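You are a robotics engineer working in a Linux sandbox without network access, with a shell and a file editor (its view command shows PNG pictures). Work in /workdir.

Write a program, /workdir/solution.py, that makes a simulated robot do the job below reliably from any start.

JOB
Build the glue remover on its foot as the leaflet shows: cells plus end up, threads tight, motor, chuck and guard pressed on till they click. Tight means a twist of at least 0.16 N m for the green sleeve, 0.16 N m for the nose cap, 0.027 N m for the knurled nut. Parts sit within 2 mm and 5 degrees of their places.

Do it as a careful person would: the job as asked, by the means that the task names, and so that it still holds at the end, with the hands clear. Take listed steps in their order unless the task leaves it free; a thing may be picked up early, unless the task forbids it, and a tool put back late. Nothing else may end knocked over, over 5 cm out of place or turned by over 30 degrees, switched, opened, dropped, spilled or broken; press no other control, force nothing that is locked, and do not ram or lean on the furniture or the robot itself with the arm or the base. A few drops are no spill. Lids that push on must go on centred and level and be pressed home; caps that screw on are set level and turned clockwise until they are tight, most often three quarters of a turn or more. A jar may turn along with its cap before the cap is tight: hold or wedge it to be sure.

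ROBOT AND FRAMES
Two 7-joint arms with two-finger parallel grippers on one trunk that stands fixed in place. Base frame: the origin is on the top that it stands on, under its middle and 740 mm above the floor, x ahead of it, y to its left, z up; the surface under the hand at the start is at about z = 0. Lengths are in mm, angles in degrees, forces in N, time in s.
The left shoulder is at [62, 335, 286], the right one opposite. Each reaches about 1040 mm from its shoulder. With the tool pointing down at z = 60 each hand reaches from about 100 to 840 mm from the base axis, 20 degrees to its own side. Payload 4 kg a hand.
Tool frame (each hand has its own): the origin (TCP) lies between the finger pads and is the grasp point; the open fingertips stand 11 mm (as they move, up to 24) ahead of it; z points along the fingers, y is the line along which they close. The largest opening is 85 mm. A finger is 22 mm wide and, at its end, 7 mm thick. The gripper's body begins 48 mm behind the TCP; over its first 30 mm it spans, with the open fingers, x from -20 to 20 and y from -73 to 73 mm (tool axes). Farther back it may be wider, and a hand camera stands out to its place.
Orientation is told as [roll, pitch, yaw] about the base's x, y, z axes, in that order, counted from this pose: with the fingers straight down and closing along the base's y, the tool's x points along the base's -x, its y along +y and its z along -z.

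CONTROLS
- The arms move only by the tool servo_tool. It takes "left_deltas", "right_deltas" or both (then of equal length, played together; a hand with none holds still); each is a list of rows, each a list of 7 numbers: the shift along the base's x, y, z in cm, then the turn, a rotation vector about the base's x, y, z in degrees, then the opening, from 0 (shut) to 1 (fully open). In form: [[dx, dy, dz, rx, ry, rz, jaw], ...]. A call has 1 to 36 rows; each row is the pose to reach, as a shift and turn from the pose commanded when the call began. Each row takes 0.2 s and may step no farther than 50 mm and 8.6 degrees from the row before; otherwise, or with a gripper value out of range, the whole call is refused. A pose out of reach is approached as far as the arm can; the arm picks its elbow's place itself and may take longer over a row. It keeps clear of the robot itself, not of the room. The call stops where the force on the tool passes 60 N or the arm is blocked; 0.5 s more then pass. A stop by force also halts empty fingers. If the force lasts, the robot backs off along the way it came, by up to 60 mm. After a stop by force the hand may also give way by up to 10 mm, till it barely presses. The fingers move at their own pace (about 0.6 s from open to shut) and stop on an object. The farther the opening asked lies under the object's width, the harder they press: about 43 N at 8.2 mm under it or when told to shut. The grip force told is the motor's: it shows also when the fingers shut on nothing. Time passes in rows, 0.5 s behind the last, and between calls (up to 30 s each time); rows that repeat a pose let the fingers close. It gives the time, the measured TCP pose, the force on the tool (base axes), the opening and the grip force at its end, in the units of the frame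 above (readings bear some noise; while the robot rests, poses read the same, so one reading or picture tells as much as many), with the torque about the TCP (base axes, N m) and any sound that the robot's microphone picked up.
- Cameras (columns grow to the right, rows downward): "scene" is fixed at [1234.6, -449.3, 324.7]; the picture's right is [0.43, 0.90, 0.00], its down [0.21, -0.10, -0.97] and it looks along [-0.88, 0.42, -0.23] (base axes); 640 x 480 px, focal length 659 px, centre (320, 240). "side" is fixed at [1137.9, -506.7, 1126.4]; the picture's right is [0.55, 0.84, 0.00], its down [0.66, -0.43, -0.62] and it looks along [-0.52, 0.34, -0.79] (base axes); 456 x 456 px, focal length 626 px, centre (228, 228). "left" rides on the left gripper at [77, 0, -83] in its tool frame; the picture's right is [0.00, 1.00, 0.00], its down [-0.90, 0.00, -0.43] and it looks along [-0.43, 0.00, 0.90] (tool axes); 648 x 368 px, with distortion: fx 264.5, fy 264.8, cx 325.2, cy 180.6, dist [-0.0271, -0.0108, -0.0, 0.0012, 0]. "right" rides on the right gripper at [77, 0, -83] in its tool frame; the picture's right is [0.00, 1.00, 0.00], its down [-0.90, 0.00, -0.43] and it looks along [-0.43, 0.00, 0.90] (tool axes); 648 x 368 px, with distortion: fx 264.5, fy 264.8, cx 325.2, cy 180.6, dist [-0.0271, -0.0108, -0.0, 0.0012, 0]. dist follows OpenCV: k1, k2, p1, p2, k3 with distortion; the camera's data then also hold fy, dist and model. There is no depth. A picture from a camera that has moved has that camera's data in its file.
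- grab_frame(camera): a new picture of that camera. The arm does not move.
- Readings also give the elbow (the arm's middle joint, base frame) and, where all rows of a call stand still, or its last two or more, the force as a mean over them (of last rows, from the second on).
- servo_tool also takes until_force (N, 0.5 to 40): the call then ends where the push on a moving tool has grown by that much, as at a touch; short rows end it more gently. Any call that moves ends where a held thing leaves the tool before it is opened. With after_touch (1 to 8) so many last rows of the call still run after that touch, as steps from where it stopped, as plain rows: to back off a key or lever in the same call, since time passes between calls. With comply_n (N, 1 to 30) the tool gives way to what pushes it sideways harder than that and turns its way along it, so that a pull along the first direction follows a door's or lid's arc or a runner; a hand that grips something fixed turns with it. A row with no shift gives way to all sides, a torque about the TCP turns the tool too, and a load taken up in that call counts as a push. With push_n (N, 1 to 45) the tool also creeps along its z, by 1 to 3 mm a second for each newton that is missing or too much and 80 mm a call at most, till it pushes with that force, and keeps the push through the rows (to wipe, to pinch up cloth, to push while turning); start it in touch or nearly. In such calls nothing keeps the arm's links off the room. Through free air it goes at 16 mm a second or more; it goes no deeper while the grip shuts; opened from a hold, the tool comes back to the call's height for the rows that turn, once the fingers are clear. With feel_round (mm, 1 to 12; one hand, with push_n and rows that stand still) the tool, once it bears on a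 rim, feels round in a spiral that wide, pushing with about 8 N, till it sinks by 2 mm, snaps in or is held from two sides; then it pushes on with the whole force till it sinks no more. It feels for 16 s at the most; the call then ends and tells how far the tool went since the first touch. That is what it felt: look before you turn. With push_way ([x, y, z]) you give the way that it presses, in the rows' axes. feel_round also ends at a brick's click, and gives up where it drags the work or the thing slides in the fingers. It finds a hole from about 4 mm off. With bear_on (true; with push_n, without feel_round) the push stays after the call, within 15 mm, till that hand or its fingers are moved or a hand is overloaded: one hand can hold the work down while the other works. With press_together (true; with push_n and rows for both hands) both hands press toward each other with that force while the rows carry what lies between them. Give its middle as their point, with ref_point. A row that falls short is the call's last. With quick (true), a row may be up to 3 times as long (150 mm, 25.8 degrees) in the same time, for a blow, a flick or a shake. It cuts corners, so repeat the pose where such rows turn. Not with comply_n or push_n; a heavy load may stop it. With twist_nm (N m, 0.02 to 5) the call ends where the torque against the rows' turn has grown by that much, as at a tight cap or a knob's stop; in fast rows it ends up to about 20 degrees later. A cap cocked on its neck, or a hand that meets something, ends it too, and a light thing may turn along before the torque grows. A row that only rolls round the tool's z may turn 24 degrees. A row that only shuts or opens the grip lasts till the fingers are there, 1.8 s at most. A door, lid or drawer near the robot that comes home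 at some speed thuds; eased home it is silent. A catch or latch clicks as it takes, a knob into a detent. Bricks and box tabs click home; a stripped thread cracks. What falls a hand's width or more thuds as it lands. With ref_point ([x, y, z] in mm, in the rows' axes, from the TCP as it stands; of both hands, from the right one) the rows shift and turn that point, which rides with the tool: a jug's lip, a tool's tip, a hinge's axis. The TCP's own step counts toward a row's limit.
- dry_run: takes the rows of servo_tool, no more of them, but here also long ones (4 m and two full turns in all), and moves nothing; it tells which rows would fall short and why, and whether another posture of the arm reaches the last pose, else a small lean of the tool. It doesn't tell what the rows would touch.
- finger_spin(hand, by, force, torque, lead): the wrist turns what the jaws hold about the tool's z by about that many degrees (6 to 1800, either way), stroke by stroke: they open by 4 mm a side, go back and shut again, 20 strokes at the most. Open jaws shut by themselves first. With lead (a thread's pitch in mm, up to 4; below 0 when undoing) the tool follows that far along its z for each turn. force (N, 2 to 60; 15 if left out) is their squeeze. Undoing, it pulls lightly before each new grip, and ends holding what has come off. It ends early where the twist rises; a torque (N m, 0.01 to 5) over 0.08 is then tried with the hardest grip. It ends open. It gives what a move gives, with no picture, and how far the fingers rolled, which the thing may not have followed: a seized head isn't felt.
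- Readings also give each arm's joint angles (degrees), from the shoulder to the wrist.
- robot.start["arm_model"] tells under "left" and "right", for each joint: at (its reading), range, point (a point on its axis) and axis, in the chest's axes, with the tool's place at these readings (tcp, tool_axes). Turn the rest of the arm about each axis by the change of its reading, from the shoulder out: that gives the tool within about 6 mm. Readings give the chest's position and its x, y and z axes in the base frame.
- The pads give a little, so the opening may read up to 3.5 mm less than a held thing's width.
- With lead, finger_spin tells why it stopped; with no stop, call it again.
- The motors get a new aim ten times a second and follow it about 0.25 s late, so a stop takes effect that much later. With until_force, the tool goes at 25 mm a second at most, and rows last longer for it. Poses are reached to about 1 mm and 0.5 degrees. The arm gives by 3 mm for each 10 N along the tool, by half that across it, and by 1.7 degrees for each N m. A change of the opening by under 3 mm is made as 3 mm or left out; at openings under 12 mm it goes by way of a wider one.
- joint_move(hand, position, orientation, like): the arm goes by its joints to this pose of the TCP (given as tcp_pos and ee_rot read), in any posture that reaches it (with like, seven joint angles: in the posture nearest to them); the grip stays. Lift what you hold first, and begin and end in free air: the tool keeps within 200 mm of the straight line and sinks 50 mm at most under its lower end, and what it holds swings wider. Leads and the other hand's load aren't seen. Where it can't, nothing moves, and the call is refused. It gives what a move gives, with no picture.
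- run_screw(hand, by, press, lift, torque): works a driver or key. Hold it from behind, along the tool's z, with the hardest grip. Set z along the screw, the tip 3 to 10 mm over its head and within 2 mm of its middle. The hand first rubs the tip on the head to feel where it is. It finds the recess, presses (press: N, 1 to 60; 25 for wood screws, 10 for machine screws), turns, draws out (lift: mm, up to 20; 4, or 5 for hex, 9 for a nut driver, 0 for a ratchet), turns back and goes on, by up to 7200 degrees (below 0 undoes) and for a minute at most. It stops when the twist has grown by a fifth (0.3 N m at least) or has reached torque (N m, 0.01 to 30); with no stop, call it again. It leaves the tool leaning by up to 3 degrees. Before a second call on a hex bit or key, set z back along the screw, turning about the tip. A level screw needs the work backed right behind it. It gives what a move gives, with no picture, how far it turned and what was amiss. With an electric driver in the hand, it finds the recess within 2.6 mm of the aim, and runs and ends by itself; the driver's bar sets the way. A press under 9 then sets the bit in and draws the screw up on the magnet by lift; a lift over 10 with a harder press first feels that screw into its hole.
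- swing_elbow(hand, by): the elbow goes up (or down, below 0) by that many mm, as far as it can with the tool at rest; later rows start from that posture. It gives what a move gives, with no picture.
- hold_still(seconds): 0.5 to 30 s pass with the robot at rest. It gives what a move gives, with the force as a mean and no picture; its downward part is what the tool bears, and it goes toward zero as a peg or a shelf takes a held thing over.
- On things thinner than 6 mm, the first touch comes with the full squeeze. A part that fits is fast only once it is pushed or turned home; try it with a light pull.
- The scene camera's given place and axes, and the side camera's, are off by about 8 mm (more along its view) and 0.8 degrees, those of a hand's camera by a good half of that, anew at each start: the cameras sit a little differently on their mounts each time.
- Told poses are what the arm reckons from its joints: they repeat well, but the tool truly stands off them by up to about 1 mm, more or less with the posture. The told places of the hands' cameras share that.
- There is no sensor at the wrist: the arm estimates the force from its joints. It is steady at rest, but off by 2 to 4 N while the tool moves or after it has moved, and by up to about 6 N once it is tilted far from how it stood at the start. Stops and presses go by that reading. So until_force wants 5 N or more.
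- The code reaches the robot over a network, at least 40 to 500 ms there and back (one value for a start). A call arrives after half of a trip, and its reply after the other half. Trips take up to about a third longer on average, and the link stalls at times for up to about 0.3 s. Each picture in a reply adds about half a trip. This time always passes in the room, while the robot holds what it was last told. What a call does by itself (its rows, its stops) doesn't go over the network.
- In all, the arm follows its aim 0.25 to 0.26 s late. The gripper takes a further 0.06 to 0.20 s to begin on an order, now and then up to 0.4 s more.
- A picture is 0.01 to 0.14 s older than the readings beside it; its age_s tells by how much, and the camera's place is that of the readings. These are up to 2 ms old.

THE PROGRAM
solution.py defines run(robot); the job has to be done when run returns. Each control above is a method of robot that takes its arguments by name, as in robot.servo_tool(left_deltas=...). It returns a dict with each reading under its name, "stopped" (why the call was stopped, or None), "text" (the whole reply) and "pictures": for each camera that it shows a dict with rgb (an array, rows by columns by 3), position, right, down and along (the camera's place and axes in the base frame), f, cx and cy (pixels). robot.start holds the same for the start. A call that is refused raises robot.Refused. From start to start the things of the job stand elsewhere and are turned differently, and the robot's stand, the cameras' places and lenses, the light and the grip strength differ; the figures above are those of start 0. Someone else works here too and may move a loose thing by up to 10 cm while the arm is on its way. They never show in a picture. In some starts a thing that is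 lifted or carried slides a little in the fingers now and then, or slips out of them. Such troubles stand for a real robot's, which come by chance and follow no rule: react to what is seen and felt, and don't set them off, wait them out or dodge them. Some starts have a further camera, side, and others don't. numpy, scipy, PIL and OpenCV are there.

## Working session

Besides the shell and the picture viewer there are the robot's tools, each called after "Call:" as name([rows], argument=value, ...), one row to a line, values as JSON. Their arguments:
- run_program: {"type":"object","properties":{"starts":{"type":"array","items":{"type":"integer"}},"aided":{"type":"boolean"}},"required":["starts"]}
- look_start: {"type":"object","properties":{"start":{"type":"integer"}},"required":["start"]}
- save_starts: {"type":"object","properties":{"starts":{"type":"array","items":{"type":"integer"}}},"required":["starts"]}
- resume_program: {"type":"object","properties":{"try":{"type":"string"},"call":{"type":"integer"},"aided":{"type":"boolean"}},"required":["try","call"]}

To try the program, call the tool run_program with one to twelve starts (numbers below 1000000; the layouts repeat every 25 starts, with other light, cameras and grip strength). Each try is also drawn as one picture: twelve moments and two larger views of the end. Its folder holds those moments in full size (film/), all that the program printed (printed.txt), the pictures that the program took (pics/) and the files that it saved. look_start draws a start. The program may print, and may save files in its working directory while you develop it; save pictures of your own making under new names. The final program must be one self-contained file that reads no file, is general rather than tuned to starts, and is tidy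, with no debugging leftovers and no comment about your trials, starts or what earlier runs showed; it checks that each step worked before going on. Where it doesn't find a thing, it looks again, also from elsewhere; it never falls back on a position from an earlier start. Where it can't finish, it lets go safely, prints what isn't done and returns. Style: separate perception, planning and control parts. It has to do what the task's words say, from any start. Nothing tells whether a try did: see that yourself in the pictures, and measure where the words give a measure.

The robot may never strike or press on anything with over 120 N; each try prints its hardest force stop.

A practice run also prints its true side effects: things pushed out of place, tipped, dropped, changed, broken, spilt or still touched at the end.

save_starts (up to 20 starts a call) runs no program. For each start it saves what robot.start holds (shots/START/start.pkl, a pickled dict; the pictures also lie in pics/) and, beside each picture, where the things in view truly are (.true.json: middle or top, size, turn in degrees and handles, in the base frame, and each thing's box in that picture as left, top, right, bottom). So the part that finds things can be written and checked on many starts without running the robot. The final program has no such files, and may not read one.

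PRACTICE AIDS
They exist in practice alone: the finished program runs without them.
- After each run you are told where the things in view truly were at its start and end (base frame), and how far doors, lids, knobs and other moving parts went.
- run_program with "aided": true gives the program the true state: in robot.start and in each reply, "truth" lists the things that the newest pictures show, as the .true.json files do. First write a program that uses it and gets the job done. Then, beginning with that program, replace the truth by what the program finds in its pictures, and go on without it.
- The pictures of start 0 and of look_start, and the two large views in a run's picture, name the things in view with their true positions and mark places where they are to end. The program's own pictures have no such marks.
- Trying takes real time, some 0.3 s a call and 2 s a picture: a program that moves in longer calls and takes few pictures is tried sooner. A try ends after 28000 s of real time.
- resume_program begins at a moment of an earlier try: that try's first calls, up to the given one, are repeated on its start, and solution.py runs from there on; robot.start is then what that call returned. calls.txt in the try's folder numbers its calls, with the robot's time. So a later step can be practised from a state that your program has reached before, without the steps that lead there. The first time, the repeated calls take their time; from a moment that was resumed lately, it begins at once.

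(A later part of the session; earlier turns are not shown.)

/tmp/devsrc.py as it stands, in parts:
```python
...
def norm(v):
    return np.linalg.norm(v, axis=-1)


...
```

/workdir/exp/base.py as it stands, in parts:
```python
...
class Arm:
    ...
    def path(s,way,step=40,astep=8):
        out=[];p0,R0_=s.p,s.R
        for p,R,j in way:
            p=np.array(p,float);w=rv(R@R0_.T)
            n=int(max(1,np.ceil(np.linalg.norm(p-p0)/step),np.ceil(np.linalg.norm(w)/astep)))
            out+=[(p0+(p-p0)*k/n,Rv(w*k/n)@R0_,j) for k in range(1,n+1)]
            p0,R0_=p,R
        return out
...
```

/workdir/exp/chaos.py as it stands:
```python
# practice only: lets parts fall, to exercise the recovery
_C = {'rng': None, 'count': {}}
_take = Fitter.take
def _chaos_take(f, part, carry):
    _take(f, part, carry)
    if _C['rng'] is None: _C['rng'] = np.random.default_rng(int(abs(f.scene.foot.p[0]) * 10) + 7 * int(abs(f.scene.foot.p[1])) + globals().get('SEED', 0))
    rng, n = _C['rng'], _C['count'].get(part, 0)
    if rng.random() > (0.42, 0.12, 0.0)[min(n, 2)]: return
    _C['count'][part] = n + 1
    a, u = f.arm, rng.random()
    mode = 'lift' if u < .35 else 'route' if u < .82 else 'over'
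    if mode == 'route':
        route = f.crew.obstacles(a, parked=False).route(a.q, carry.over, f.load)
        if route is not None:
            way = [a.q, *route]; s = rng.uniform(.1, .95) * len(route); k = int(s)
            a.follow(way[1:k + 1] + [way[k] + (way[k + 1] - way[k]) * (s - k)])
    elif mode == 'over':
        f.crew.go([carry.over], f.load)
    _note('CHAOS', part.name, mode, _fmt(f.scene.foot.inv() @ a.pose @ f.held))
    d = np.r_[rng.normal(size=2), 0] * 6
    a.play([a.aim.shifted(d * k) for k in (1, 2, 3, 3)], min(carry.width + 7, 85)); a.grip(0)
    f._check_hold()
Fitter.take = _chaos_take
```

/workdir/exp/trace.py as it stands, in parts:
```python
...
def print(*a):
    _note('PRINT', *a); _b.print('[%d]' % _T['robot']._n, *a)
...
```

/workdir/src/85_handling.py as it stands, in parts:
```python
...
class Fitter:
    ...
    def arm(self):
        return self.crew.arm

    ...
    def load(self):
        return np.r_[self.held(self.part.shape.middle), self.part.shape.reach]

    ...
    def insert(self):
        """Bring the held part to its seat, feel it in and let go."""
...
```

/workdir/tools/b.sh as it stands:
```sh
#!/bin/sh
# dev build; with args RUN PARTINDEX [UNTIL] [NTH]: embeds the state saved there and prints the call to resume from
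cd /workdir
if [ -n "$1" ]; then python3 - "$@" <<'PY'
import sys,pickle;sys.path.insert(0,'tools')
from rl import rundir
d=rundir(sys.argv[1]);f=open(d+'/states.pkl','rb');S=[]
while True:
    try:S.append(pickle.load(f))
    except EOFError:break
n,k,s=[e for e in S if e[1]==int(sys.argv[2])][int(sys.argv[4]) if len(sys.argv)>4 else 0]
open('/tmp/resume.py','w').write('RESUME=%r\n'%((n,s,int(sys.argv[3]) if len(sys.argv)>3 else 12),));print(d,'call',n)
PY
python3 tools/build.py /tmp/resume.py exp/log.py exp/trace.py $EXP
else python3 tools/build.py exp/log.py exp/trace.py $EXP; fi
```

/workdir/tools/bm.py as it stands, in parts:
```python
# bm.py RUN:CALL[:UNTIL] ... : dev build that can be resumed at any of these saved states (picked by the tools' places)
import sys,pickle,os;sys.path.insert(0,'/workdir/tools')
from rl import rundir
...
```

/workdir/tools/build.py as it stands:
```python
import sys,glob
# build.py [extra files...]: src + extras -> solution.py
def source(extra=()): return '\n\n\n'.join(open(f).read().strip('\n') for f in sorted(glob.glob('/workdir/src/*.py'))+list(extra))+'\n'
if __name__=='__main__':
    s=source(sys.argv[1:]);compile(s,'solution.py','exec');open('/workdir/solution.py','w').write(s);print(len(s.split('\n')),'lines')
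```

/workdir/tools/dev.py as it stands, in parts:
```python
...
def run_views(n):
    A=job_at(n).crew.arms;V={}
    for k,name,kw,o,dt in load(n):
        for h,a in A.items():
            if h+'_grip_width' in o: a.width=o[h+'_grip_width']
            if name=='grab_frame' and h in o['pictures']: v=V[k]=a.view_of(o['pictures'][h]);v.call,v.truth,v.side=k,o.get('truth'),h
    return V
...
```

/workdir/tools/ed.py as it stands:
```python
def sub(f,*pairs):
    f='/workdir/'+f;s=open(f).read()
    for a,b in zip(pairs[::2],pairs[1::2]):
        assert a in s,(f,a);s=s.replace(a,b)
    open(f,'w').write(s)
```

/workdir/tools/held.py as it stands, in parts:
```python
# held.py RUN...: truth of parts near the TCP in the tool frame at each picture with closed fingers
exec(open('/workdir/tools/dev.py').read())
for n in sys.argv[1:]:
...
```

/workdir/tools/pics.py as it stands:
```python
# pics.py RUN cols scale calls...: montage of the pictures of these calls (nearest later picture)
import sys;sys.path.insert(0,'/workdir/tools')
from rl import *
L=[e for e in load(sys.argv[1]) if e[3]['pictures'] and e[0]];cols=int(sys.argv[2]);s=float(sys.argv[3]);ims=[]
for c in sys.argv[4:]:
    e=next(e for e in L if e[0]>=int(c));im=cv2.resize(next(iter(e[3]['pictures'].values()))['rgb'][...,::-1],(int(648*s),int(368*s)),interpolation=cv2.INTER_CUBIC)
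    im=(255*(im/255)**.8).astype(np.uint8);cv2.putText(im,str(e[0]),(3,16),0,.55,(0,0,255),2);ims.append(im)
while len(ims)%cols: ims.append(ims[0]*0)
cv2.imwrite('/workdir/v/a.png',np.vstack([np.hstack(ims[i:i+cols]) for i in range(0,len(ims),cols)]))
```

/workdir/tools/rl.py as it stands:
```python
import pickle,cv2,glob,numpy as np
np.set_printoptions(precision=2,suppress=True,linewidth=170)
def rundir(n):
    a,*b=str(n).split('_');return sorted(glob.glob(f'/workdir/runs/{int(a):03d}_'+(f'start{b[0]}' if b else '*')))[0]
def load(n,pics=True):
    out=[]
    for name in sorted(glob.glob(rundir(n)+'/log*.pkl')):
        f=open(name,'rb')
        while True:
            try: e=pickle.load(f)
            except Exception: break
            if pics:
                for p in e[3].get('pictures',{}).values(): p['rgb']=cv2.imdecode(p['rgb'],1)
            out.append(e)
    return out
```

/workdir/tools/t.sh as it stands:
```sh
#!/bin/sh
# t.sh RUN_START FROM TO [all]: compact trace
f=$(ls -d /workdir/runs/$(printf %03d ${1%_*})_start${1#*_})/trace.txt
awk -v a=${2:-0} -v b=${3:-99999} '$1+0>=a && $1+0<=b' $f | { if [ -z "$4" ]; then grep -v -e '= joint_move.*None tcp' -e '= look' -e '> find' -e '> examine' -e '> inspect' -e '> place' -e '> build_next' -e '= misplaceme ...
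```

```bash
cd /workdir; tools/t.sh 39_31 713 826 | cut -c1-190 | grep -E 'PRINT|CHAOS|identify|inspect|measure|click|heard|snap|_feel_in|take\(' | head -40; tools/t.sh 49_31 826 868 | cut -c1-190 | head -50; python3 tools/pics.py 49_31 2 1 828 845 862
```

```text
 713 1705 CHAOS brass chuck over (1.0,0.7,147.9)/ax[-0.005,0.001,1.0]/y-0.1
 715 1709 PRINT Setback: the brass chuck slipped out of the fingers
 725 1730 = measure(brass chuck,[2],[114.0,116.5,119.0,121.5]) -> (0.00,(500.5,-34.8,113.5)/ax[0.034,-0.024,0.999]/y0.1) 
 728 1736 = measure(brass chuck,[3],[114.0,116.5,119.0,121.5,124.0,126.5]) -> (0.00,(501.5,-34.7,112.0)/ax[0.005,-0.003,1.0]/y0.1) 
 731 1742 = measure(brass chuck,[4],[114.0,116.5,119.0,121.5,124.0,126.5]) -> (0.01,(500.5,-34.9,113.6)/ax[0.023,-0.05,0.999]/y0.1) 
 731 1742 < inspect -> False [4.4s]
 741 1767 = identify(brass chuck,[2],(492.0,-107.1,6.0)/ax[0.045,0.999,-0.0]/y-91.8) -> (0.65,(492.0,-107.1,6.0)/ax[0.045,0.999,-0.0]/y-92.6,0.10) 
 749 1789 = identify(brass chuck,[2],(491.9,-106.9,6.0)/ax[0.043,0.999,-0.0]/y-92.4) -> (0.62,(491.9,-106.9,6.0)/ax[0.042,0.999,-0.0]/y-92.5,0.33) 
 749 1789 > take(brass chuck,Carry(2.98 right w11.5 open[25.5,25.5] grasp(-21.8,0.0,0.4)/ax[0.966,-0.0,0.259]/y-0.0 goal(316.1,-15.7,6.0)/ax[-0.5,0.866,0.0]/y-150.0 above[21,36,3,104,-27,38,
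 774 1844 = identify(brass chuck,[2],(317.6,-14.7,6.0)/ax[-0.516,0.857,0.0]/y121.8) -> (0.64,(317.5,-14.7,6.0)/ax[-0.516,0.857,0.0]/y121.0,0.35) 
 774 1844 > take(brass chuck,Carry(3.57 right w11.5 open[25.5,25.5] grasp(-20.3,-0.0,12.0)/ax[1.0,0.0,-0.0]/y0.0 goal(501.3,-35.2,115.3)/up/y120.1 above[52,31,0,111,0,38,69] over[-9,76,-20,6
 789 1871 > _feel_in((501.5,-35.5,115.2)/up/y120.1)
 791 1876 < _feel_in -> True 
 803 1896 = measure(brass chuck,[2],[114.0,116.5,119.0,121.5]) -> (0.53,(500.8,-34.8,115.4)/ax[-0.004,-0.012,1.0]/y0.1) 
 803 1896 < inspect -> True (0.7,0.3,115.1)/ax[-0.004,-0.012,1.0]/y-0.0 [1.6s]
 803 1896 > click(brass chuck)
 818 1918 = play([3]) tcp(501.0,-35.0,161.0) F[-1.1,0.1,24.3] w0.0 snap 
 819 1921 < click -> 25.60 
 826 1932 = measure(brass chuck,[2],[114.0,116.5,119.0,121.5]) -> (0.63,(500.9,-34.5,114.1)/ax[-0.009,-0.001,1.0]/y0.1) 
 826 1932 < inspect -> True (0.8,0.6,113.8)/ax[-0.009,-0.001,1.0]/y0.0 
 826 0 ===== steel rod
 833 1947 = search(steel rod,[2],(764.1,-141.1,3.3)/ax[0.007,0.023,1.0]/y-27.3,0.33) -> 0.23 None 
 833 1947 = identify(steel rod,[2],(764.1,-141.1,3.3)/ax[0.007,0.023,1.0]/y-27.3) -> (0.22,(781.2,-141.0,-1.1)/ax[-0.045,-0.069,0.997]/y59.9,1.00) [1.7s]
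 837 1964 = search(steel rod,[3],(781.2,-141.0,-1.1)/ax[-0.045,-0.069,0.997]/y59.9,0.33) -> 0.66 (777.9,-145.1,3.3)/ax[0.001,-0.012,1.0]/y-26.7 
 837 1964 = identify(steel rod,[3],(777.9,-145.1,3.3)/ax[0.001,-0.012,1.0]/y-26.7) -> (0.66,(777.9,-145.0,3.3)/ax[0.002,-0.014,1.0]/y-26.7,1.00) 
 837 1964 < examine -> True (777.9,-145.0,3.3)/ax[0.002,-0.014,1.0]/y-26.7 [8.8s]
 837 1964 = plan_toward_seat(steel rod,[2],0.60,False) True 
 837 1964 > take(steel rod,Carry(1.04 right w3.0 open[17.0,17.0] grasp(-4.3,-2.5,57.4)/ax[0.268,0.155,-0.951]/y30.0 goal(500.7,-34.5,124.3)/up/y0.1 above[16,56,0,55,4,52,-15] over[34,22,0,98
 840 1978 = play([3],17.00) tcp(773.3,-146.2,120.8) F[-0.2,-1.9,0.1] w16.9 
 841 1980 = play([8],uf=9) tcp(772.6,-146.3,82.0) F[-0.5,-1.9,-1.6] w16.9 
 843 1983 = play([8],uf=7) tcp(772.8,-145.4,60.9) F[-0.1,-2.2,-0.1] w16.9 
 844 1984 = play([3],0) tcp(772.9,-145.7,60.8) F[-0.1,-2.3,-0.1] w2.9 
 845 1984 = fit_gripped(steel rod,(777.8,-144.6,3.3)/ax[0.002,-0.015,1.0]/y-26.7,[1]) -> (-13.9,0.0,56.5)/ax[0.309,-0.0,-0.951]/y31.4 
 846 1986 = play([4]) tcp(772.7,-146.1,69.5) F[-0.3,-1.6,-1.1] w2.9 
 847 1987 = play([5]) tcp(772.9,-146.1,121.1) F[-0.5,-0.8,-1.6] w2.9 
 847 1987 < take held (-13.9,0.0,56.5)/ax[0.309,-0.0,-0.951]/y31.4 planned (-13.0,0.0,56.1)/ax[0.309,0.0,-0.951]/y31.3 
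 847 1987 > insert()
 849 1991 = play([2]) tcp(496.9,-36.6,218.1) F[0.6,0.0,-0.9] w2.9 
 850 1991 = fit_held(steel rod,(-13.9,0.0,56.5)/ax[0.309,-0.0,-0.951]/y31.4) -> (-13.9,0.0,56.5)/ax[0.309,-0.0,-0.951]/y31.4 
 851 1993 = play([4],uf=9) tcp(497.1,-36.7,200.1) F[-0.1,-2.4,0.7] w2.9 
 851 1993 > _feel_in((500.7,-34.6,123.9)/up/y0.1)
 852 1998 = play([22],uf=6) tcp(497.7,-36.5,180.8) F[-1.0,-1.9,3.2] w2.9 
 853 2000 = play([6],push_n=8.70) tcp(497.7,-36.6,180.7) F[-1.6,-0.2,7.8] w2.9 
 853 2000 < _feel_in -> True 
 854 2002 = play([3],17.00) tcp(497.5,-36.8,180.8) F[-0.7,-1.2,-0.6] w16.9 thud 
 855 2004 = play([5]) tcp(496.8,-37.2,205.7) F[0.4,-2.0,-0.7] w16.9 
 855 2004 > sits(steel rod,124,3.00)
 856 2005 = play([3]) tcp(497.1,-36.9,240.5) F[-0.8,-1.5,-0.2] w16.9 
 857 2007 = play([3],85.00) tcp(497.0,-36.8,240.4) F[-0.3,-2.6,-0.8] w85.3 
 862 2017 = measure(steel rod,[2],[124.0,126.5,129.0,131.5,134.0]) -> (0.00,(500.8,-34.5,124.2)/ax[-0.004,-0.001,1.0]/y0.1) 
 865 2022 = measure(steel rod,[3],[124.0,126.5,129.0,131.5,134.0,136.5,139.0,141.5]) -> (0.01,(500.3,-34.6,138.9)/ax[0.007,0.03,1.0]/y0.0) 
 868 2031 = measure(steel rod,[4],[124.0,126.5,129.0,131.5,134.0,136.5,139.0,141.5]) -> (0.00,(501.0,-35.2,139.6)/ax[-0.009,0.041,0.999]/y0.1) 
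 868 2031 < inspect -> False [5.0s]
 868 2031 < sits -> False [5.0s]
 868 2031 PRINT Setback: the steel rod doesn't sit right
 868 2031 > recover()
 868 2031 ===== steel rod
 868 2031 > review()
 868 2031 > verify(steel rod)
 868 2031 > sits(steel rod,124,3.00)
```

View /workdir/v/a.png

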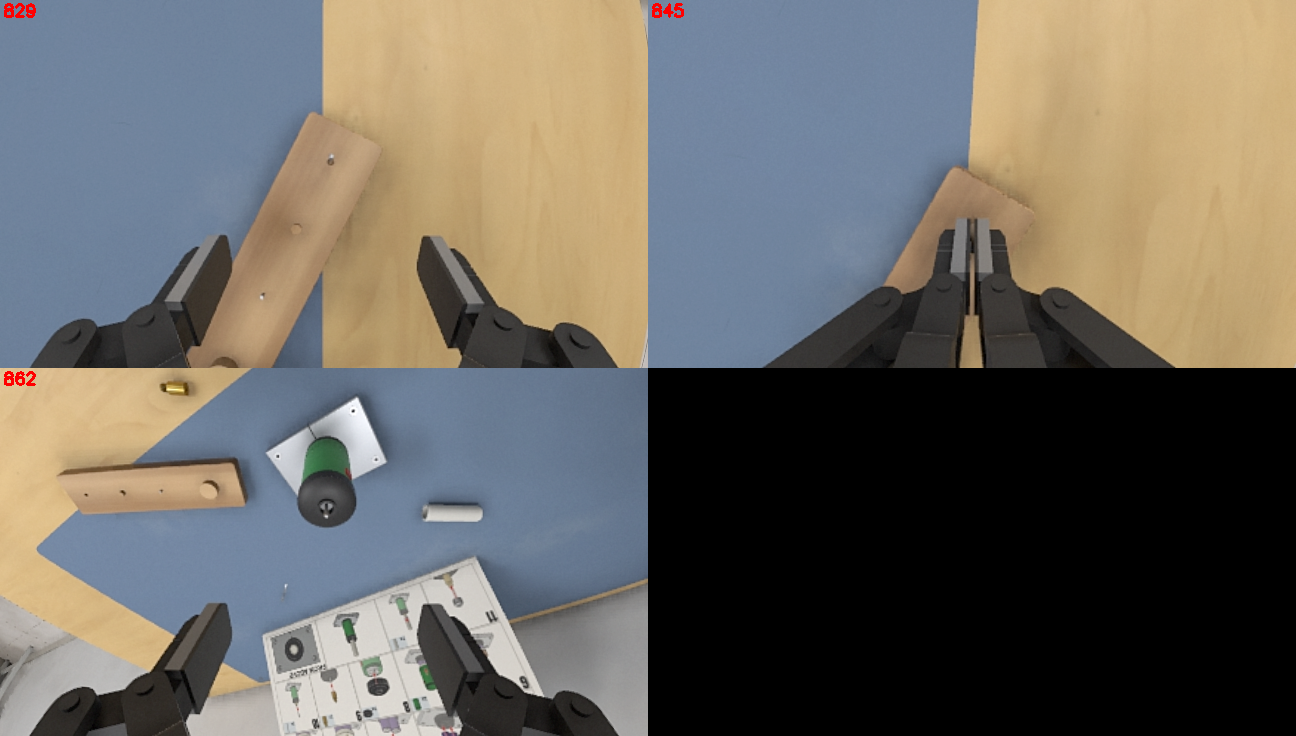

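```bash
cd /workdir && python3 - <<'E'
import sys;sys.path.insert(0,'/workdir/tools')
from ed import sub
sub('exp/chaos.py',"    if _C['rng'] is None:","    if 'truth' not in f.arm.robot.start: return\n    if _C['rng'] is None:")
E
cp -r src keep/src_run50; tools/b.sh
```

```text
2818 lines
```

Call:
run_program(starts=[100,101,102,103,104,105,106,107,108,109,110,111])

```text
start 100: the program ran to its end; ended at 1566 s after 628 calls; force stops 0; side effects: none; picture: runs/050_start100/film.png
truly, at the start (base frame, mm): purple cell middle [349.0, 24.0, 18.0], turned -151.0 degrees; purple cell middle [306.0, -209.0, 18.0], turned 15.0 degrees; contact bridge middle [88.0, 158.0, 8.0], turned 36.0 degrees; round board middle [549.0, -14.0, 27.0], turned -11.0 degrees; motor cup middle [152.0, -142.0, 8.0], turned -91.0 degrees; steel rod middle [706.0, -43.0, 28.0], turned -11.0 degrees; silver motor middle [424.0, -105.0, 14.0], turned -158.0 degrees; green sleeve middle [218.0, -68.0, 23.0], turned -100.0 degrees; nose cap middle [317.0, 134.0, 10.0], turned -33.0 degrees; brass chuck middle [749.0, -109.0, 6.0], turned 58.0 degrees; knurled nut middle [332.0, 71.0, 6.0], turned 109.0 degrees; rod guard middle [446.0, 48.0, 10.0], turned -21.0 degrees; leaflet middle [426.0, 291.0, 133.0], turned 2.0 degrees; parts block middle [623.0, -28.0, 13.0], turned -11.0 degrees
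truly, at the end (base frame, mm): purple cell middle [391.0, -35.0, 36.0], turned -162.0 degrees; purple cell middle [409.0, -35.0, 36.0], turned 60.0 degrees; contact bridge middle [400.0, -35.0, 57.0], turned -3.0 degrees; round board middle [400.0, -34.0, 59.0], turned -2.0 degrees; motor cup middle [400.0, -35.0, 66.0], turned 175.0 degrees; silver motor middle [400.0, -35.0, 95.0], turned -60.0 degrees; green sleeve middle [400.0, -35.0, 61.0], turned -59.0 degrees; nose cap middle [400.0, -35.0, 104.0], turned -62.0 degrees; brass chuck middle [400.0, -35.0, 126.0], turned -134.0 degrees; knurled nut middle [400.0, -35.0, 136.0], turned 57.0 degrees; rod guard middle [400.0, -35.0, 145.0], turned 60.0 degrees
[628] The glue remover is built.
clock 1566 calls 628 cpu 177

start 101: the program ran to its end; ended at 4144 s after 1452 calls; force stops 0; side effects: none; picture: runs/050_start101/film.png
truly, at the start (base frame, mm): purple cell middle [383.0, 14.0, 18.0], turned 110.0 degrees; purple cell middle [272.0, -119.0, 18.0], turned 180.0 degrees; contact bridge middle [271.0, 97.0, 8.0], turned 97.0 degrees; round board middle [618.0, -25.0, 27.0], turned -4.0 degrees; motor cup middle [164.0, -41.0, 8.0], turned 1.0 degrees; steel rod middle [778.0, -34.0, 28.0], turned -4.0 degrees; silver motor middle [311.0, -15.0, 14.0], turned 174.0 degrees; green sleeve middle [515.0, -157.0, 23.0], turned 111.0 degrees; nose cap middle [629.0, 101.0, 10.0], turned -157.0 degrees; brass chuck middle [731.0, -122.0, 6.0], turned 68.0 degrees; knurled nut middle [620.0, -127.0, 6.0], turned -35.0 degrees; rod guard middle [682.0, -148.0, 10.0], turned 167.0 degrees; leaflet middle [603.0, 275.0, 133.0], turned 6.0 degrees; parts block middle [693.0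, -30.0, 13.0], turned -4.0 degrees
truly, at the end (base frame, mm): purple cell middle [490.0, -35.0, 36.0], turned 87.0 degrees; purple cell middle [530.0, -132.0, 11.0], turned -164.0 degrees; contact bridge middle [271.0, 97.0, 8.0], turned 97.0 degrees; round board middle [618.0, -25.0, 27.0], turned -4.0 degrees; motor cup middle [164.0, -41.0, 8.0], turned 1.0 degrees; steel rod middle [778.0, -34.0, 28.0], turned -4.0 degrees; silver motor middle [311.0, -15.0, 14.0], turned 174.0 degrees; green sleeve middle [537.0, -150.0, 23.0], turned 20.0 degrees; nose cap middle [629.0, 101.0, 10.0], turned -157.0 degrees; brass chuck middle [731.0, -122.0, 6.0], turned 68.0 degrees; knurled nut middle [620.0, -127.0, 6.0], turned -35.0 degrees; rod guard middle [682.0, -148.0, 10.0], turned 167.0 degrees
[78] Setback: the right arm was stopped on its way: stopped (right hand): the held thing left the tool; the commanded pose is now the measured one
[79] While putting a part back: the second cell slipped out of the fingers
[135] Setback: the fingers shut to 0.0 mm on the second cell
[273] Setback: the second cell is nowhere to be seen
[376] Setback: the second cell is nowhere to be seen
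[421] Setback: the fingers shut to 0.0 mm on the second cell
[559] Setback: the second cell is nowhere to be seen
[650] Setback: the second cell is nowhere to be seen
[773] Setback: the second cell is nowhere to be seen
[896] No picture of one place: the right arm finds no way there
[907] Setback: the second cell is nowhere to be seen
[956] No picture of one place: the right arm finds no way there
[990] Setback: the second cell is nowhere to be seen
[1083] Setback: the second cell is nowhere to be seen
[1144] No picture of one place: the right arm finds no way there
[1178] Setback: the second cell is nowhere to be seen
[1213] No picture of one place: the right arm finds no way there
[1260] Setback: the second cell is nowhere to be seen
[1356] Setback: the second cell is nowhere to be seen
[1415] No picture of one place: the right arm finds no way there
[1449] Setback: the second cell is nowhere to be seen
[1449] Giving up: too many setbacks
[1452] Not built: second cell, contact bridge, round board, motor cup, motor, green sleeve, nose cap, brass chuck, steel rod, knurled nut, rod guard
clock 4144 calls 1452 cpu 1147

start 102: the program ran to its end; ended at 1828 s after 689 calls; force stops 0; side effects: none; picture: runs/050_start102/film.png
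truly, at the start (base frame, mm): purple cell middle [402.0, -129.0, 18.0], turned 99.0 degrees; purple cell middle [165.0, -38.0, 18.0], turned -143.0 degrees; contact bridge middle [468.0, 75.0, 8.0], turned 134.0 degrees; round board middle [644.0, -23.0, 27.0], turned -5.0 degrees; motor cup middle [175.0, 101.0, 8.0], turned 144.0 degrees; steel rod middle [803.0, -36.0, 28.0], turned -5.0 degrees; silver motor middle [591.0, 95.0, 14.0], turned -25.0 degrees; green sleeve middle [337.0, -33.0, 23.0], turned -11.0 degrees; nose cap middle [587.0, -256.0, 10.0], turned -84.0 degrees; brass chuck middle [540.0, -165.0, 6.0], turned -144.0 degrees; knurled nut middle [798.0, -147.0, 6.0], turned 139.0 degrees; rod guard middle [551.0, 17.0, 10.0], turned 82.0 degrees; leaflet middle [604.0, 247.0, 133.0], turned 1.0 degrees; parts block middle [719.0, -29.0, 13.0], turned -5.0 degrees
truly, at the end (base frame, mm): purple cell middle [510.0, -35.0, 36.0], turned 132.0 degrees; purple cell middle [490.0, -35.0, 36.0], turned -163.0 degrees; contact bridge middle [500.0, -35.0, 57.0], turned 177.0 degrees; round board middle [500.0, -35.0, 59.0], turned -3.0 degrees; motor cup middle [500.0, -34.0, 66.0], turned 174.0 degrees; silver motor middle [500.0, -34.0, 95.0], turned -75.0 degrees; green sleeve middle [500.0, -35.0, 61.0], turned -176.0 degrees; nose cap middle [500.0, -35.0, 104.0], turned -49.0 degrees; brass chuck middle [500.0, -34.0, 126.0], turned 136.0 degrees; knurled nut middle [500.0, -34.0, 136.0], turned 39.0 degrees; rod guard middle [500.0, -35.0, 145.0], turned -13.0 degrees
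[47] Setback: the hand was stopped on its way down: stopped in row 11 (right hand): the force on the tool changed by as much as was asked; the commanded pose now lies on the row's line, as far along as the tool got
[47] While putting a part back: the rod guard slipped out of the fingers
[225] Setback: the right arm was stopped on its way: stopped (right hand): the held thing left the tool; the commanded pose is now the measured one
[226] While putting a part back: the round board slipped out of the fingers
[689] The glue remover is built.
clock 1828 calls 689 cpu 166

start 103: the program ran to its end; ended at 1638 s after 571 calls; force stops 0; side effects: none; picture: runs/050_start103/film.png
truly, at the start (base frame, mm): purple cell middle [660.0, -120.0, 18.0], turned 106.0 degrees; purple cell middle [704.0, -54.0, 18.0], turned -143.0 degrees; contact bridge middle [772.0, -176.0, 8.0], turned -32.0 degrees; round board middle [506.0, 92.0, 27.0], turned 180.0 degrees; motor cup middle [788.0, -23.0, 8.0], turned 80.0 degrees; steel rod middle [346.0, 92.0, 28.0], turned 180.0 degrees; silver motor middle [600.0, -68.0, 14.0], turned -144.0 degrees; green sleeve middle [709.0, 291.0, 23.0], turned -121.0 degrees; nose cap middle [705.0, 111.0, 10.0], turned 105.0 degrees; brass chuck middle [334.0, 23.0, 6.0], turned 160.0 degrees; knurled nut middle [423.0, 68.0, 22.0], turned -169.0 degrees; rod guard middle [508.0, 9.0, 10.0], turned -73.0 degrees; leaflet middle [483.0, -269.0, 133.0], turned 174.0 degrees; parts block middle [431.0, 92.0, 13.0], turned 180.0 degrees
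truly, at the end (base frame, mm): purple cell middle [591.0, 35.0, 36.0], turned 125.0 degrees; purple cell middle [610.0, 35.0, 36.0], turned -150.0 degrees; contact bridge middle [600.0, 35.0, 57.0], turned -3.0 degrees; round board middle [600.0, 35.0, 59.0], turned 177.0 degrees; motor cup middle [600.0, 35.0, 66.0], turned -5.0 degrees; silver motor middle [600.0, 35.0, 95.0], turned 76.0 degrees; green sleeve middle [600.0, 35.0, 61.0], turned 151.0 degrees; nose cap middle [600.0, 35.0, 104.0], turned 97.0 degrees; brass chuck middle [600.0, 35.0, 126.0], turned 51.0 degrees; knurled nut middle [600.0, 35.0, 136.0], turned 148.0 degrees; rod guard middle [600.0, 35.0, 145.0], turned 60.0 degrees
[571] The glue remover is built.
clock 1638 calls 571 cpu 145

start 104: the program ran to its end; ended at 2020 s after 752 calls; force stops 0; side effects: none; picture: runs/050_start104/film.png
truly, at the start (base frame, mm): purple cell middle [341.0, 92.0, 18.0], turned -68.0 degrees; purple cell middle [372.0, -203.0, 18.0], turned 77.0 degrees; contact bridge middle [514.0, 44.0, 8.0], turned 102.0 degrees; round board middle [514.0, -177.0, 27.0], turned 17.0 degrees; motor cup middle [423.0, 80.0, 8.0], turned -99.0 degrees; steel rod middle [667.0, -129.0, 28.0], turned 17.0 degrees; silver motor middle [371.0, -38.0, 14.0], turned -48.0 degrees; green sleeve middle [242.0, 26.0, 23.0], turned -69.0 degrees; nose cap middle [364.0, -136.0, 10.0], turned -105.0 degrees; brass chuck middle [569.0, -27.0, 6.0], turned 6.0 degrees; knurled nut middle [741.0, -9.0, 6.0], turned -138.0 degrees; rod guard middle [792.0, -9.0, 10.0], turned -24.0 degrees; leaflet middle [510.0, 265.0, 133.0], turned 6.0 degrees; parts block middle [586.0, -155.0, 13.0],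 turned 17.0 degrees
truly, at the end (base frame, mm): purple cell middle [490.0, -35.0, 36.0], turned -88.0 degrees; purple cell middle [509.0, -35.0, 36.0], turned 35.0 degrees; contact bridge middle [500.0, -35.0, 57.0], turned 178.0 degrees; round board middle [500.0, -35.0, 59.0], turned -1.0 degrees; motor cup middle [500.0, -35.0, 66.0], turned 177.0 degrees; silver motor middle [500.0, -35.0, 95.0], turned 106.0 degrees; green sleeve middle [500.0, -35.0, 61.0], turned 174.0 degrees; nose cap middle [500.0, -35.0, 104.0], turned -123.0 degrees; brass chuck middle [500.0, -35.0, 126.0], turned 136.0 degrees; knurled nut middle [500.0, -35.0, 136.0], turned -161.0 degrees; rod guard middle [500.0, -35.0, 145.0], turned 45.0 degrees
[95] Setback: the second cell slipped out of the fingers
[335] Setback: the motor slipped out of the fingers
[752] The glue remover is built.
clock 2020 calls 752 cpu 206

start 105: the program ran to its end; ended at 1693 s after 642 calls; force stops 0; side effects: none; picture: runs/050_start105/film.png
truly, at the start (base frame, mm): purple cell middle [597.0, -86.0, 18.0], turned 113.0 degrees; purple cell middle [253.0, -35.0, 18.0], turned -62.0 degrees; contact bridge middle [401.0, -84.0, 8.0], turned 103.0 degrees; round board middle [646.0, 16.0, 27.0], turned -5.0 degrees; motor cup middle [662.0, 100.0, 8.0], turned -9.0 degrees; steel rod middle [805.0, 3.0, 28.0], turned -5.0 degrees; silver motor middle [485.0, -97.0, 14.0], turned 20.0 degrees; green sleeve middle [274.0, 85.0, 23.0], turned -174.0 degrees; nose cap middle [721.0, -183.0, 10.0], turned 21.0 degrees; brass chuck middle [533.0, 79.0, 6.0], turned -11.0 degrees; knurled nut middle [683.0, 82.0, 6.0], turned 61.0 degrees; rod guard middle [821.0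, -182.0, 10.0], turned 102.0 degrees; leaflet middle [421.0, 254.0, 133.0], turned -3.0 degrees; parts block middle [721.0, 10.0, 13.0], turned -5.0 degrees
truly, at the end (base frame, mm): purple cell middle [509.0, -35.0, 36.0], turned 127.0 degrees; purple cell middle [491.0, -35.0, 36.0], turned -72.0 degrees; contact bridge middle [500.0, -35.0, 57.0], turned 177.0 degrees; round board middle [500.0, -35.0, 59.0], turned 176.0 degrees; motor cup middle [500.0, -35.0, 66.0], turned -5.0 degrees; silver motor middle [500.0, -35.0, 95.0], turned 99.0 degrees; green sleeve middle [500.0, -35.0, 61.0], turned -119.0 degrees; nose cap middle [500.0, -35.0, 104.0], turned 55.0 degrees; brass chuck middle [500.0, -35.0, 126.0], turned -99.0 degrees; knurled nut middle [500.0, -35.0, 136.0], turned 27.0 degrees; rod guard middle [500.0, -35.0, 145.0], turned -151.0 degrees
[642] The glue remover is built.
clock 1693 calls 642 cpu 186

start 106: the program ran to its end; ended at 1819 s after 658 calls; force stops 0; side effects: none; picture: runs/050_start106/film.png
truly, at the start (base frame, mm): purple cell middle [389.0, -147.0, 18.0], turned 77.0 degrees; purple cell middle [230.0, -132.0, 18.0], turned -7.0 degrees; contact bridge middle [448.0, 133.0, 8.0], turned -47.0 degrees; round board middle [635.0, -73.0, 27.0], turned -27.0 degrees; motor cup middle [459.0, -156.0, 8.0], turned -58.0 degrees; steel rod middle [778.0, -145.0, 28.0], turned -27.0 degrees; silver motor middle [290.0, -73.0, 14.0], turned 48.0 degrees; green sleeve middle [231.0, -253.0, 23.0], turned -176.0 degrees; nose cap middle [555.0, 30.0, 10.0], turned 91.0 degrees; brass chuck middle [751.0, -84.0, 6.0], turned 15.0 degrees; knurled nut middle [496.0, -184.0, 6.0], turned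 168.0 degrees; rod guard middle [480.0, 39.0, 10.0], turned -150.0 degrees; leaflet middle [590.0, 315.0, 133.0], turned 3.0 degrees; parts block middle [702.0, -107.0, 13.0], turned -27.0 degrees
truly, at the end (base frame, mm): purple cell middle [510.0, -35.0, 36.0], turned 48.0 degrees; purple cell middle [490.0, -35.0, 36.0], turned -6.0 degrees; contact bridge middle [500.0, -35.0, 57.0], turned -3.0 degrees; round board middle [500.0, -35.0, 59.0], turned -2.0 degrees; motor cup middle [500.0, -35.0, 66.0], turned -4.0 degrees; silver motor middle [500.0, -35.0, 95.0], turned -72.0 degrees; green sleeve middle [500.0, -35.0, 61.0], turned -171.0 degrees; nose cap middle [500.0, -35.0, 104.0], turned 73.0 degrees; brass chuck middle [500.0, -35.0, 126.0], turned 160.0 degrees; knurled nut middle [500.0, -35.0, 136.0], turned 134.0 degrees; rod guard middle [500.0, -35.0, 145.0], turned -170.0 degrees
[658] The glue remover is built.
clock 1819 calls 658 cpu 207

start 107: the program ran to its end; ended at 1990 s after 805 calls; force stops 0; side effects: none; picture: runs/050_start107/film.png
truly, at the start (base frame, mm): purple cell middle [410.0, -62.0, 18.0], turned 116.0 degrees; purple cell middle [456.0, 177.0, 18.0], turned 45.0 degrees; contact bridge middle [257.0, 26.0, 8.0], turned 144.0 degrees; round board middle [221.0, -57.0, 27.0], turned -87.0 degrees; motor cup middle [394.0, 338.0, 8.0], turned 23.0 degrees; steel rod middle [229.0, -216.0, 28.0], turned -87.0 degrees; silver motor middle [321.0, 153.0, 14.0], turned -14.0 degrees; green sleeve middle [258.0, 235.0, 23.0], turned -83.0 degrees; nose cap middle [304.0, -279.0, 10.0], turned -175.0 degrees; brass chuck middle [190.0, -232.0, 6.0], turned 77.0 degrees; knurled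 nut middle [381.0, -252.0, 6.0], turned -179.0 degrees; rod guard middle [365.0, 43.0, 10.0], turned -177.0 degrees; leaflet middle [620.0, 147.0, 133.0], turned -85.0 degrees; parts block middle [224.0, -132.0, 13.0], turned -87.0 degrees
truly, at the end (base frame, mm): purple cell middle [315.0, 41.0, 36.0], turned 129.0 degrees; purple cell middle [315.0, 60.0, 36.0], turned 62.0 degrees; contact bridge middle [315.0, 50.0, 57.0], turned 87.0 degrees; round board middle [315.0, 50.0, 59.0], turned -93.0 degrees; motor cup middle [315.0, 50.0, 66.0], turned 85.0 degrees; steel rod middle [315.0, 50.0, 149.0], turned -126.0 degrees; silver motor middle [315.0, 50.0, 95.0], turned 135.0 degrees; green sleeve middle [315.0, 50.0, 61.0], turned 161.0 degrees; nose cap middle [315.0, 50.0, 104.0], turned -96.0 degrees; brass chuck middle [315.0, 50.0, 126.0], turned -126.0 degrees; knurled nut middle [315.0, 50.0, 136.0], turned 175.0 degrees; rod guard middle [315.0, 50.0, 145.0], turned -116.0 degrees
[132] Setback: the right arm was stopped on its way: stopped (right hand): the held thing left the tool; the commanded pose is now the measured one
[133] While putting a part back: the contact bridge slipped out of the fingers
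[247] Setback: the right arm was stopped on its way: stopped (right hand): the held thing left the tool; the commanded pose is now the measured one
[248] While putting a part back: the round board slipped out of the fingers
[429] Setback: the green sleeve slipped out of the fingers
[805] The glue remover is built.
clock 1990 calls 805 cpu 251

start 108: the program ran to its end; ended at 1940 s after 738 calls; force stops 0; side effects: none; picture: runs/050_start108/film.png
truly, at the start (base frame, mm): purple cell middle [546.0, 48.0, 18.0], turned 25.0 degrees; purple cell middle [457.0, -257.0, 18.0], turned -24.0 degrees; contact bridge middle [301.0, -243.0, 8.0], turned -172.0 degrees; round board middle [580.0, -200.0, 27.0], turned 11.0 degrees; motor cup middle [158.0, 169.0, 8.0], turned -93.0 degrees; steel rod middle [737.0, -168.0, 28.0], turned 11.0 degrees; silver motor middle [611.0, 85.0, 14.0], turned 129.0 degrees; green sleeve middle [159.0, -41.0, 23.0], turned -73.0 degrees; nose cap middle [481.0, 119.0, 10.0], turned -136.0 degrees; brass chuck middle [589.0, -37.0, 6.0], turned -92.0 degrees; knurled nut middle [455.0, 51.0, 6.0], turned -134.0 degrees; rod guard middle [447.0, -108.0, 10.0], turned -46.0 degrees; leaflet middle [468.0, 309.0, 133.0], turned -4.0 degrees; parts block middle [653.0, -185.0, 13.0], turned 11.0 degrees
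truly, at the end (base frame, mm): purple cell middle [510.0, -35.0, 36.0], turned 40.0 degrees; purple cell middle [490.0, -35.0, 36.0], turned -11.0 degrees; contact bridge middle [500.0, -35.0, 57.0], turned 177.0 degrees; round board middle [500.0, -35.0, 59.0], turned -4.0 degrees; motor cup middle [500.0, -35.0, 66.0], turned 175.0 degrees; silver motor middle [500.0, -35.0, 95.0], turned -65.0 degrees; green sleeve middle [500.0, -35.0, 61.0], turned 149.0 degrees; nose cap middle [500.0, -35.0, 104.0], turned -137.0 degrees; brass chuck middle [500.0, -35.0, 126.0], turned 130.0 degrees; knurled nut middle [500.0, -35.0, 136.0], turned 151.0 degrees; rod guard middle [500.0, -35.0, 145.0], turned 109.0 degrees
[260] Setback: the motor doesn't sit right
[676] Setback: the right arm was stopped on its way: stopped (right hand): the held thing left the tool; the commanded pose is now the measured one
[677] While putting a part back: the rod guard slipped out of the fingers
[738] The glue remover is built.
clock 1939 calls 738 cpu 206

start 109: the program ran to its end; ended at 2281 s after 936 calls; force stops 0; side effects: none; picture: runs/050_start109/film.png
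truly, at the start (base frame, mm): purple cell middle [661.0, -37.0, 18.0], turned 170.0 degrees; purple cell middle [781.0, 226.0, 18.0], turned -28.0 degrees; contact bridge middle [642.0, -148.0, 8.0], turned -34.0 degrees; round board middle [437.0, 37.0, 27.0], turned 170.0 degrees; motor cup middle [788.0, 62.0, 8.0], turned 46.0 degrees; steel rod middle [280.0, 64.0, 28.0], turned 170.0 degrees; silver motor middle [768.0, -114.0, 14.0], turned 84.0 degrees; green sleeve middle [682.0, 176.0, 23.0], turned -67.0 degrees; nose cap middle [491.0, 275.0, 10.0], turned -39.0 degrees; brass chuck middle [653.0, 82.0, 6.0], turned 74.0 degrees; knurled nut middle [555.0, -65.0, 6.0], turned -1.0 degrees; rod guard middle [539.0, -21.0, 10.0], turned -85.0 degrees; parts block middle [363.0, 50.0, 13.0], turned 170.0 degrees; leaflet middle [655.0, -318.0, 133.0], turned 176.0 degrees
truly, at the end (base frame, mm): purple cell middle [610.0, 35.0, 36.0], turned 175.0 degrees; purple cell middle [590.0, 35.0, 36.0], turned -27.0 degrees; contact bridge middle [600.0, 35.0, 57.0], turned 177.0 degrees; round board middle [600.0, 35.0, 59.0], turned -2.0 degrees; motor cup middle [600.0, 35.0, 66.0], turned 176.0 degrees; steel rod middle [600.0, 35.0, 149.0], turned 180.0 degrees; silver motor middle [600.0, 35.0, 95.0], turned 153.0 degrees; green sleeve middle [600.0, 35.0, 61.0], turned 90.0 degrees; nose cap middle [600.0, 35.0, 104.0], turned -67.0 degrees; brass chuck middle [600.0, 35.0, 126.0], turned 93.0 degrees; knurled nut middle [600.0, 35.0, 136.0], turned -5.0 degrees; rod guard middle [600.0, 35.0, 145.0], turned 121.0 degrees
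[47] Setback: the left arm was stopped on its way: stopped (left hand): the held thing left the tool; the commanded pose is now the measured one
[48] While putting a part back: the brass chuck slipped out of the fingers
[66] Setback: the rod guard slipped out of the fingers
[155] Setback: the left arm was stopped on its way: stopped (left hand): the held thing left the tool; the commanded pose is now the measured one
[156] While putting a part back: the contact bridge slipped out of the fingers
[313] Setback: the left arm was stopped on its way: stopped (left hand): the held thing left the tool; the commanded pose is now the measured one
[314] While putting a part back: the round board slipped out of the fingers
[372] Setback: the left arm was stopped on its way: stopped (left hand): the held thing left the tool; the commanded pose is now the measured one
[373] While putting a part back: the motor cup slipped out of the fingers
[662] Setback: the nose cap slipped out of the fingers
[936] The glue remover is built.
clock 2281 calls 936 cpu 347

start 110: the program ran to its end; ended at 2236 s after 865 calls; force stops 0; side effects: none; picture: runs/050_start110/film.png
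truly, at the start (base frame, mm): purple cell middle [338.0, -199.0, 18.0], turned -133.0 degrees; purple cell middle [270.0, 14.0, 18.0], turned -51.0 degrees; contact bridge middle [181.0, -6.0, 8.0], turned 38.0 degrees; round board middle [610.0, -75.0, 27.0], turned 0.0 degrees; motor cup middle [361.0, 16.0, 8.0], turned -105.0 degrees; steel rod middle [770.0, -74.0, 28.0], turned 0.0 degrees; silver motor middle [589.0, 50.0, 14.0], turned 106.0 degrees; green sleeve middle [424.0, 103.0, 23.0], turned -67.0 degrees; nose cap middle [668.0, 42.0, 10.0], turned 88.0 degrees; brass chuck middle [773.0, -12.0, 6.0], turned -83.0 degrees; knurled nut middle [500.0, -148.0, 6.0], turned -47.0 degrees; rod guard middle [614.0, -208.0, 10.0], turned -151.0 degrees; leaflet middle [547.0, 292.0, 133.0], turned 0.0 degrees; parts block middle [685.0, -75.0, 13.0], turned 0.0 degrees
truly, at the end (base frame, mm): purple cell middle [491.0, -35.0, 36.0], turned -102.0 degrees; purple cell middle [509.0, -35.0, 36.0], turned -28.0 degrees; contact bridge middle [500.0, -35.0, 57.0], turned -4.0 degrees; round board middle [500.0, -35.0, 59.0], turned -3.0 degrees; motor cup middle [500.0, -35.0, 66.0], turned 174.0 degrees; silver motor middle [500.0, -35.0, 95.0], turned -73.0 degrees; green sleeve middle [500.0, -35.0, 61.0], turned 60.0 degrees; nose cap middle [500.0, -35.0, 104.0], turned 93.0 degrees; brass chuck middle [500.0, -35.0, 126.0], turned 165.0 degrees; knurled nut middle [500.0, -35.0, 136.0], turned -53.0 degrees; rod guard middle [500.0, -35.0, 145.0], turned -150.0 degrees
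[69] Setback: the second cell is no longer where it was
[173] Setback: the contact bridge doesn't go in
[176] While putting a part back: the right arm was stopped on its way: stopped (right hand): the held thing left the tool; the commanded pose is now the measured one
[412] Setback: the motor cup doesn't go in
[865] The glue remover is built.
clock 2236 calls 865 cpu 229

start 111: the program ran to its end; ended at 1696 s after 652 calls; force stops 0; side effects: none; picture: runs/050_start111/film.png
truly, at the start (base frame, mm): purple cell middle [320.0, -50.0, 18.0], turned -79.0 degrees; purple cell middle [219.0, -190.0, 18.0], turned -114.0 degrees; contact bridge middle [454.0, -132.0, 8.0], turned 110.0 degrees; round board middle [506.0, -47.0, 27.0], turned 1.0 degrees; motor cup middle [228.0, -2.0, 8.0], turned -6.0 degrees; steel rod middle [666.0, -42.0, 28.0], turned 1.0 degrees; silver motor middle [359.0, -92.0, 14.0], turned 1.0 degrees; green sleeve middle [314.0, -209.0, 23.0], turned -4.0 degrees; nose cap middle [507.0, -242.0, 10.0], turned 21.0 degrees; brass chuck middle [751.0, -34.0, 6.0], turned -48.0 degrees; knurled nut middle [360.0, 35.0, 6.0], turned 11.0 degrees; rod guard middle [742.0, -101.0, 10.0], turned -176.0 degrees; leaflet middle [415.0, 225.0, 133.0], turned 19.0 degrees; parts block middle [581.0, -45.0, 13.0], turned 1.0 degrees
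truly, at the end (base frame, mm): purple cell middle [410.0, -35.0, 36.0], turned -65.0 degrees; purple cell middle [390.0, -35.0, 36.0], turned 178.0 degrees; contact bridge middle [400.0, -35.0, 57.0], turned 177.0 degrees; round board middle [400.0, -34.0, 59.0], turned -4.0 degrees; motor cup middle [400.0, -35.0, 66.0], turned -5.0 degrees; silver motor middle [400.0, -35.0, 95.0], turned -51.0 degrees; green sleeve middle [400.0, -35.0, 61.0], turned -60.0 degrees; nose cap middle [400.0, -35.0, 104.0], turned 39.0 degrees; brass chuck middle [400.0, -35.0, 126.0], turned -103.0 degrees; knurled nut middle [400.0, -35.0, 136.0], turned -31.0 degrees; rod guard middle [400.0, -35.0, 145.0], turned -151.0 degrees
[652] The glue remover is built.
clock 1696 calls 652 cpu 189
```

```bash
cd /workdir; cat > tools/yaws.py <<'E'
exec(open('/workdir/tools/dev.py').read())
import re
for run in sys.argv[1:]:
    marks={int(m[1]):m[2] for l in open(rundir(run)+'/trace.txt') if (m:=re.match(r'\s*(\d+)\s+\d+\s+> (screw\(.*\)|click\(.*\))',l))}
    last=None;first=min(marks);print(run)
    for k,name,kw,o,dt in load(run):
        if k-1 in marks: print('  ',k,marks[k-1])
        T={t['name']:t for t in o.get('truth') or []}
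        if k>=first and name=='grab_frame' and 'motor cup' in T:
            row=[(n.split()[-1][:3],T[n]['yaw'],T[n]['tilt']) for n in('contact bridge','round board','motor cup','silver motor','brass chuck','knurled nut') if n in T and norm(np.subtract(T[n]['centre'],T['motor cup']['centre'])[:2])<5]
            if row!=last: print('  ',k,' '.join('%s %d/%d'%r for r in row))
            last=row
E
OMP_NUM_THREADS=1 python3 tools/yaws.py 37_12 37_21 | cut -c1-140
```

```text
37_12
   233 bri 0/0 boa 0/0 cup -180/0 mot -101/0
   234 click(motor)
   254 bri 1/0 boa 1/0 cup -179/0 mot -101/0
   295 bri 0/0 boa 0/0 cup 179/0 mot -102/0
   299 screw(green sleeve)
   351 screw(nose cap)
   385 bri 0/0 boa 0/0 cup 179/0 mot -102/0 chu 143/0
   403 click(brass chuck)
   474 bri 0/0 boa 0/0 cup 179/0 mot -102/0 chu 143/0 nut 114/1
   487 bri 1/0 boa 1/0 cup -179/0 mot -101/0 chu 144/0 nut 114/0
   491 screw(knurled nut)
   506 bri -3/0 boa -2/0 cup 175/0 mot -111/0 chu 111/0 nut 81/0
   552 click(rod guard)
37_21
   258 bri -179/0 boa 0/0 cup -179/0 mot -2/0
   259 click(motor)
   279 bri -180/0 boa 0/0 cup -180/0 mot -2/0
   320 screw(green sleeve)
   333 bri -180/0 boa 0/0 cup 180/0 mot -2/0
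   371 screw(nose cap)
   408 bri -180/0 boa 0/0 cup 180/0 mot -2/0 chu -60/0
   422 bri -180/0 boa 0/0 cup 180/0 mot -2/0 chu -61/0
   426 click(brass chuck)
   443 bri 180/0 boa 0/0 cup 179/0 mot -2/0 chu -61/0
   476 bri -180/0 boa 0/0 cup 179/0 mot -2/0 chu -61/0
   499 bri -180/0 boa 0/0 cup 179/0 mot -2/0 chu -61/0 nut -32/0
   514 screw(knurled nut)
   532 bri 174/0 boa -6/0 cup 172/0 mot -19/0 chu -117/0 nut -89/0
   570 bri 177/0 boa -3/0 cup 175/0 mot -15/0 chu -114/0 nut -85/0
   574 click(rod guard)
```

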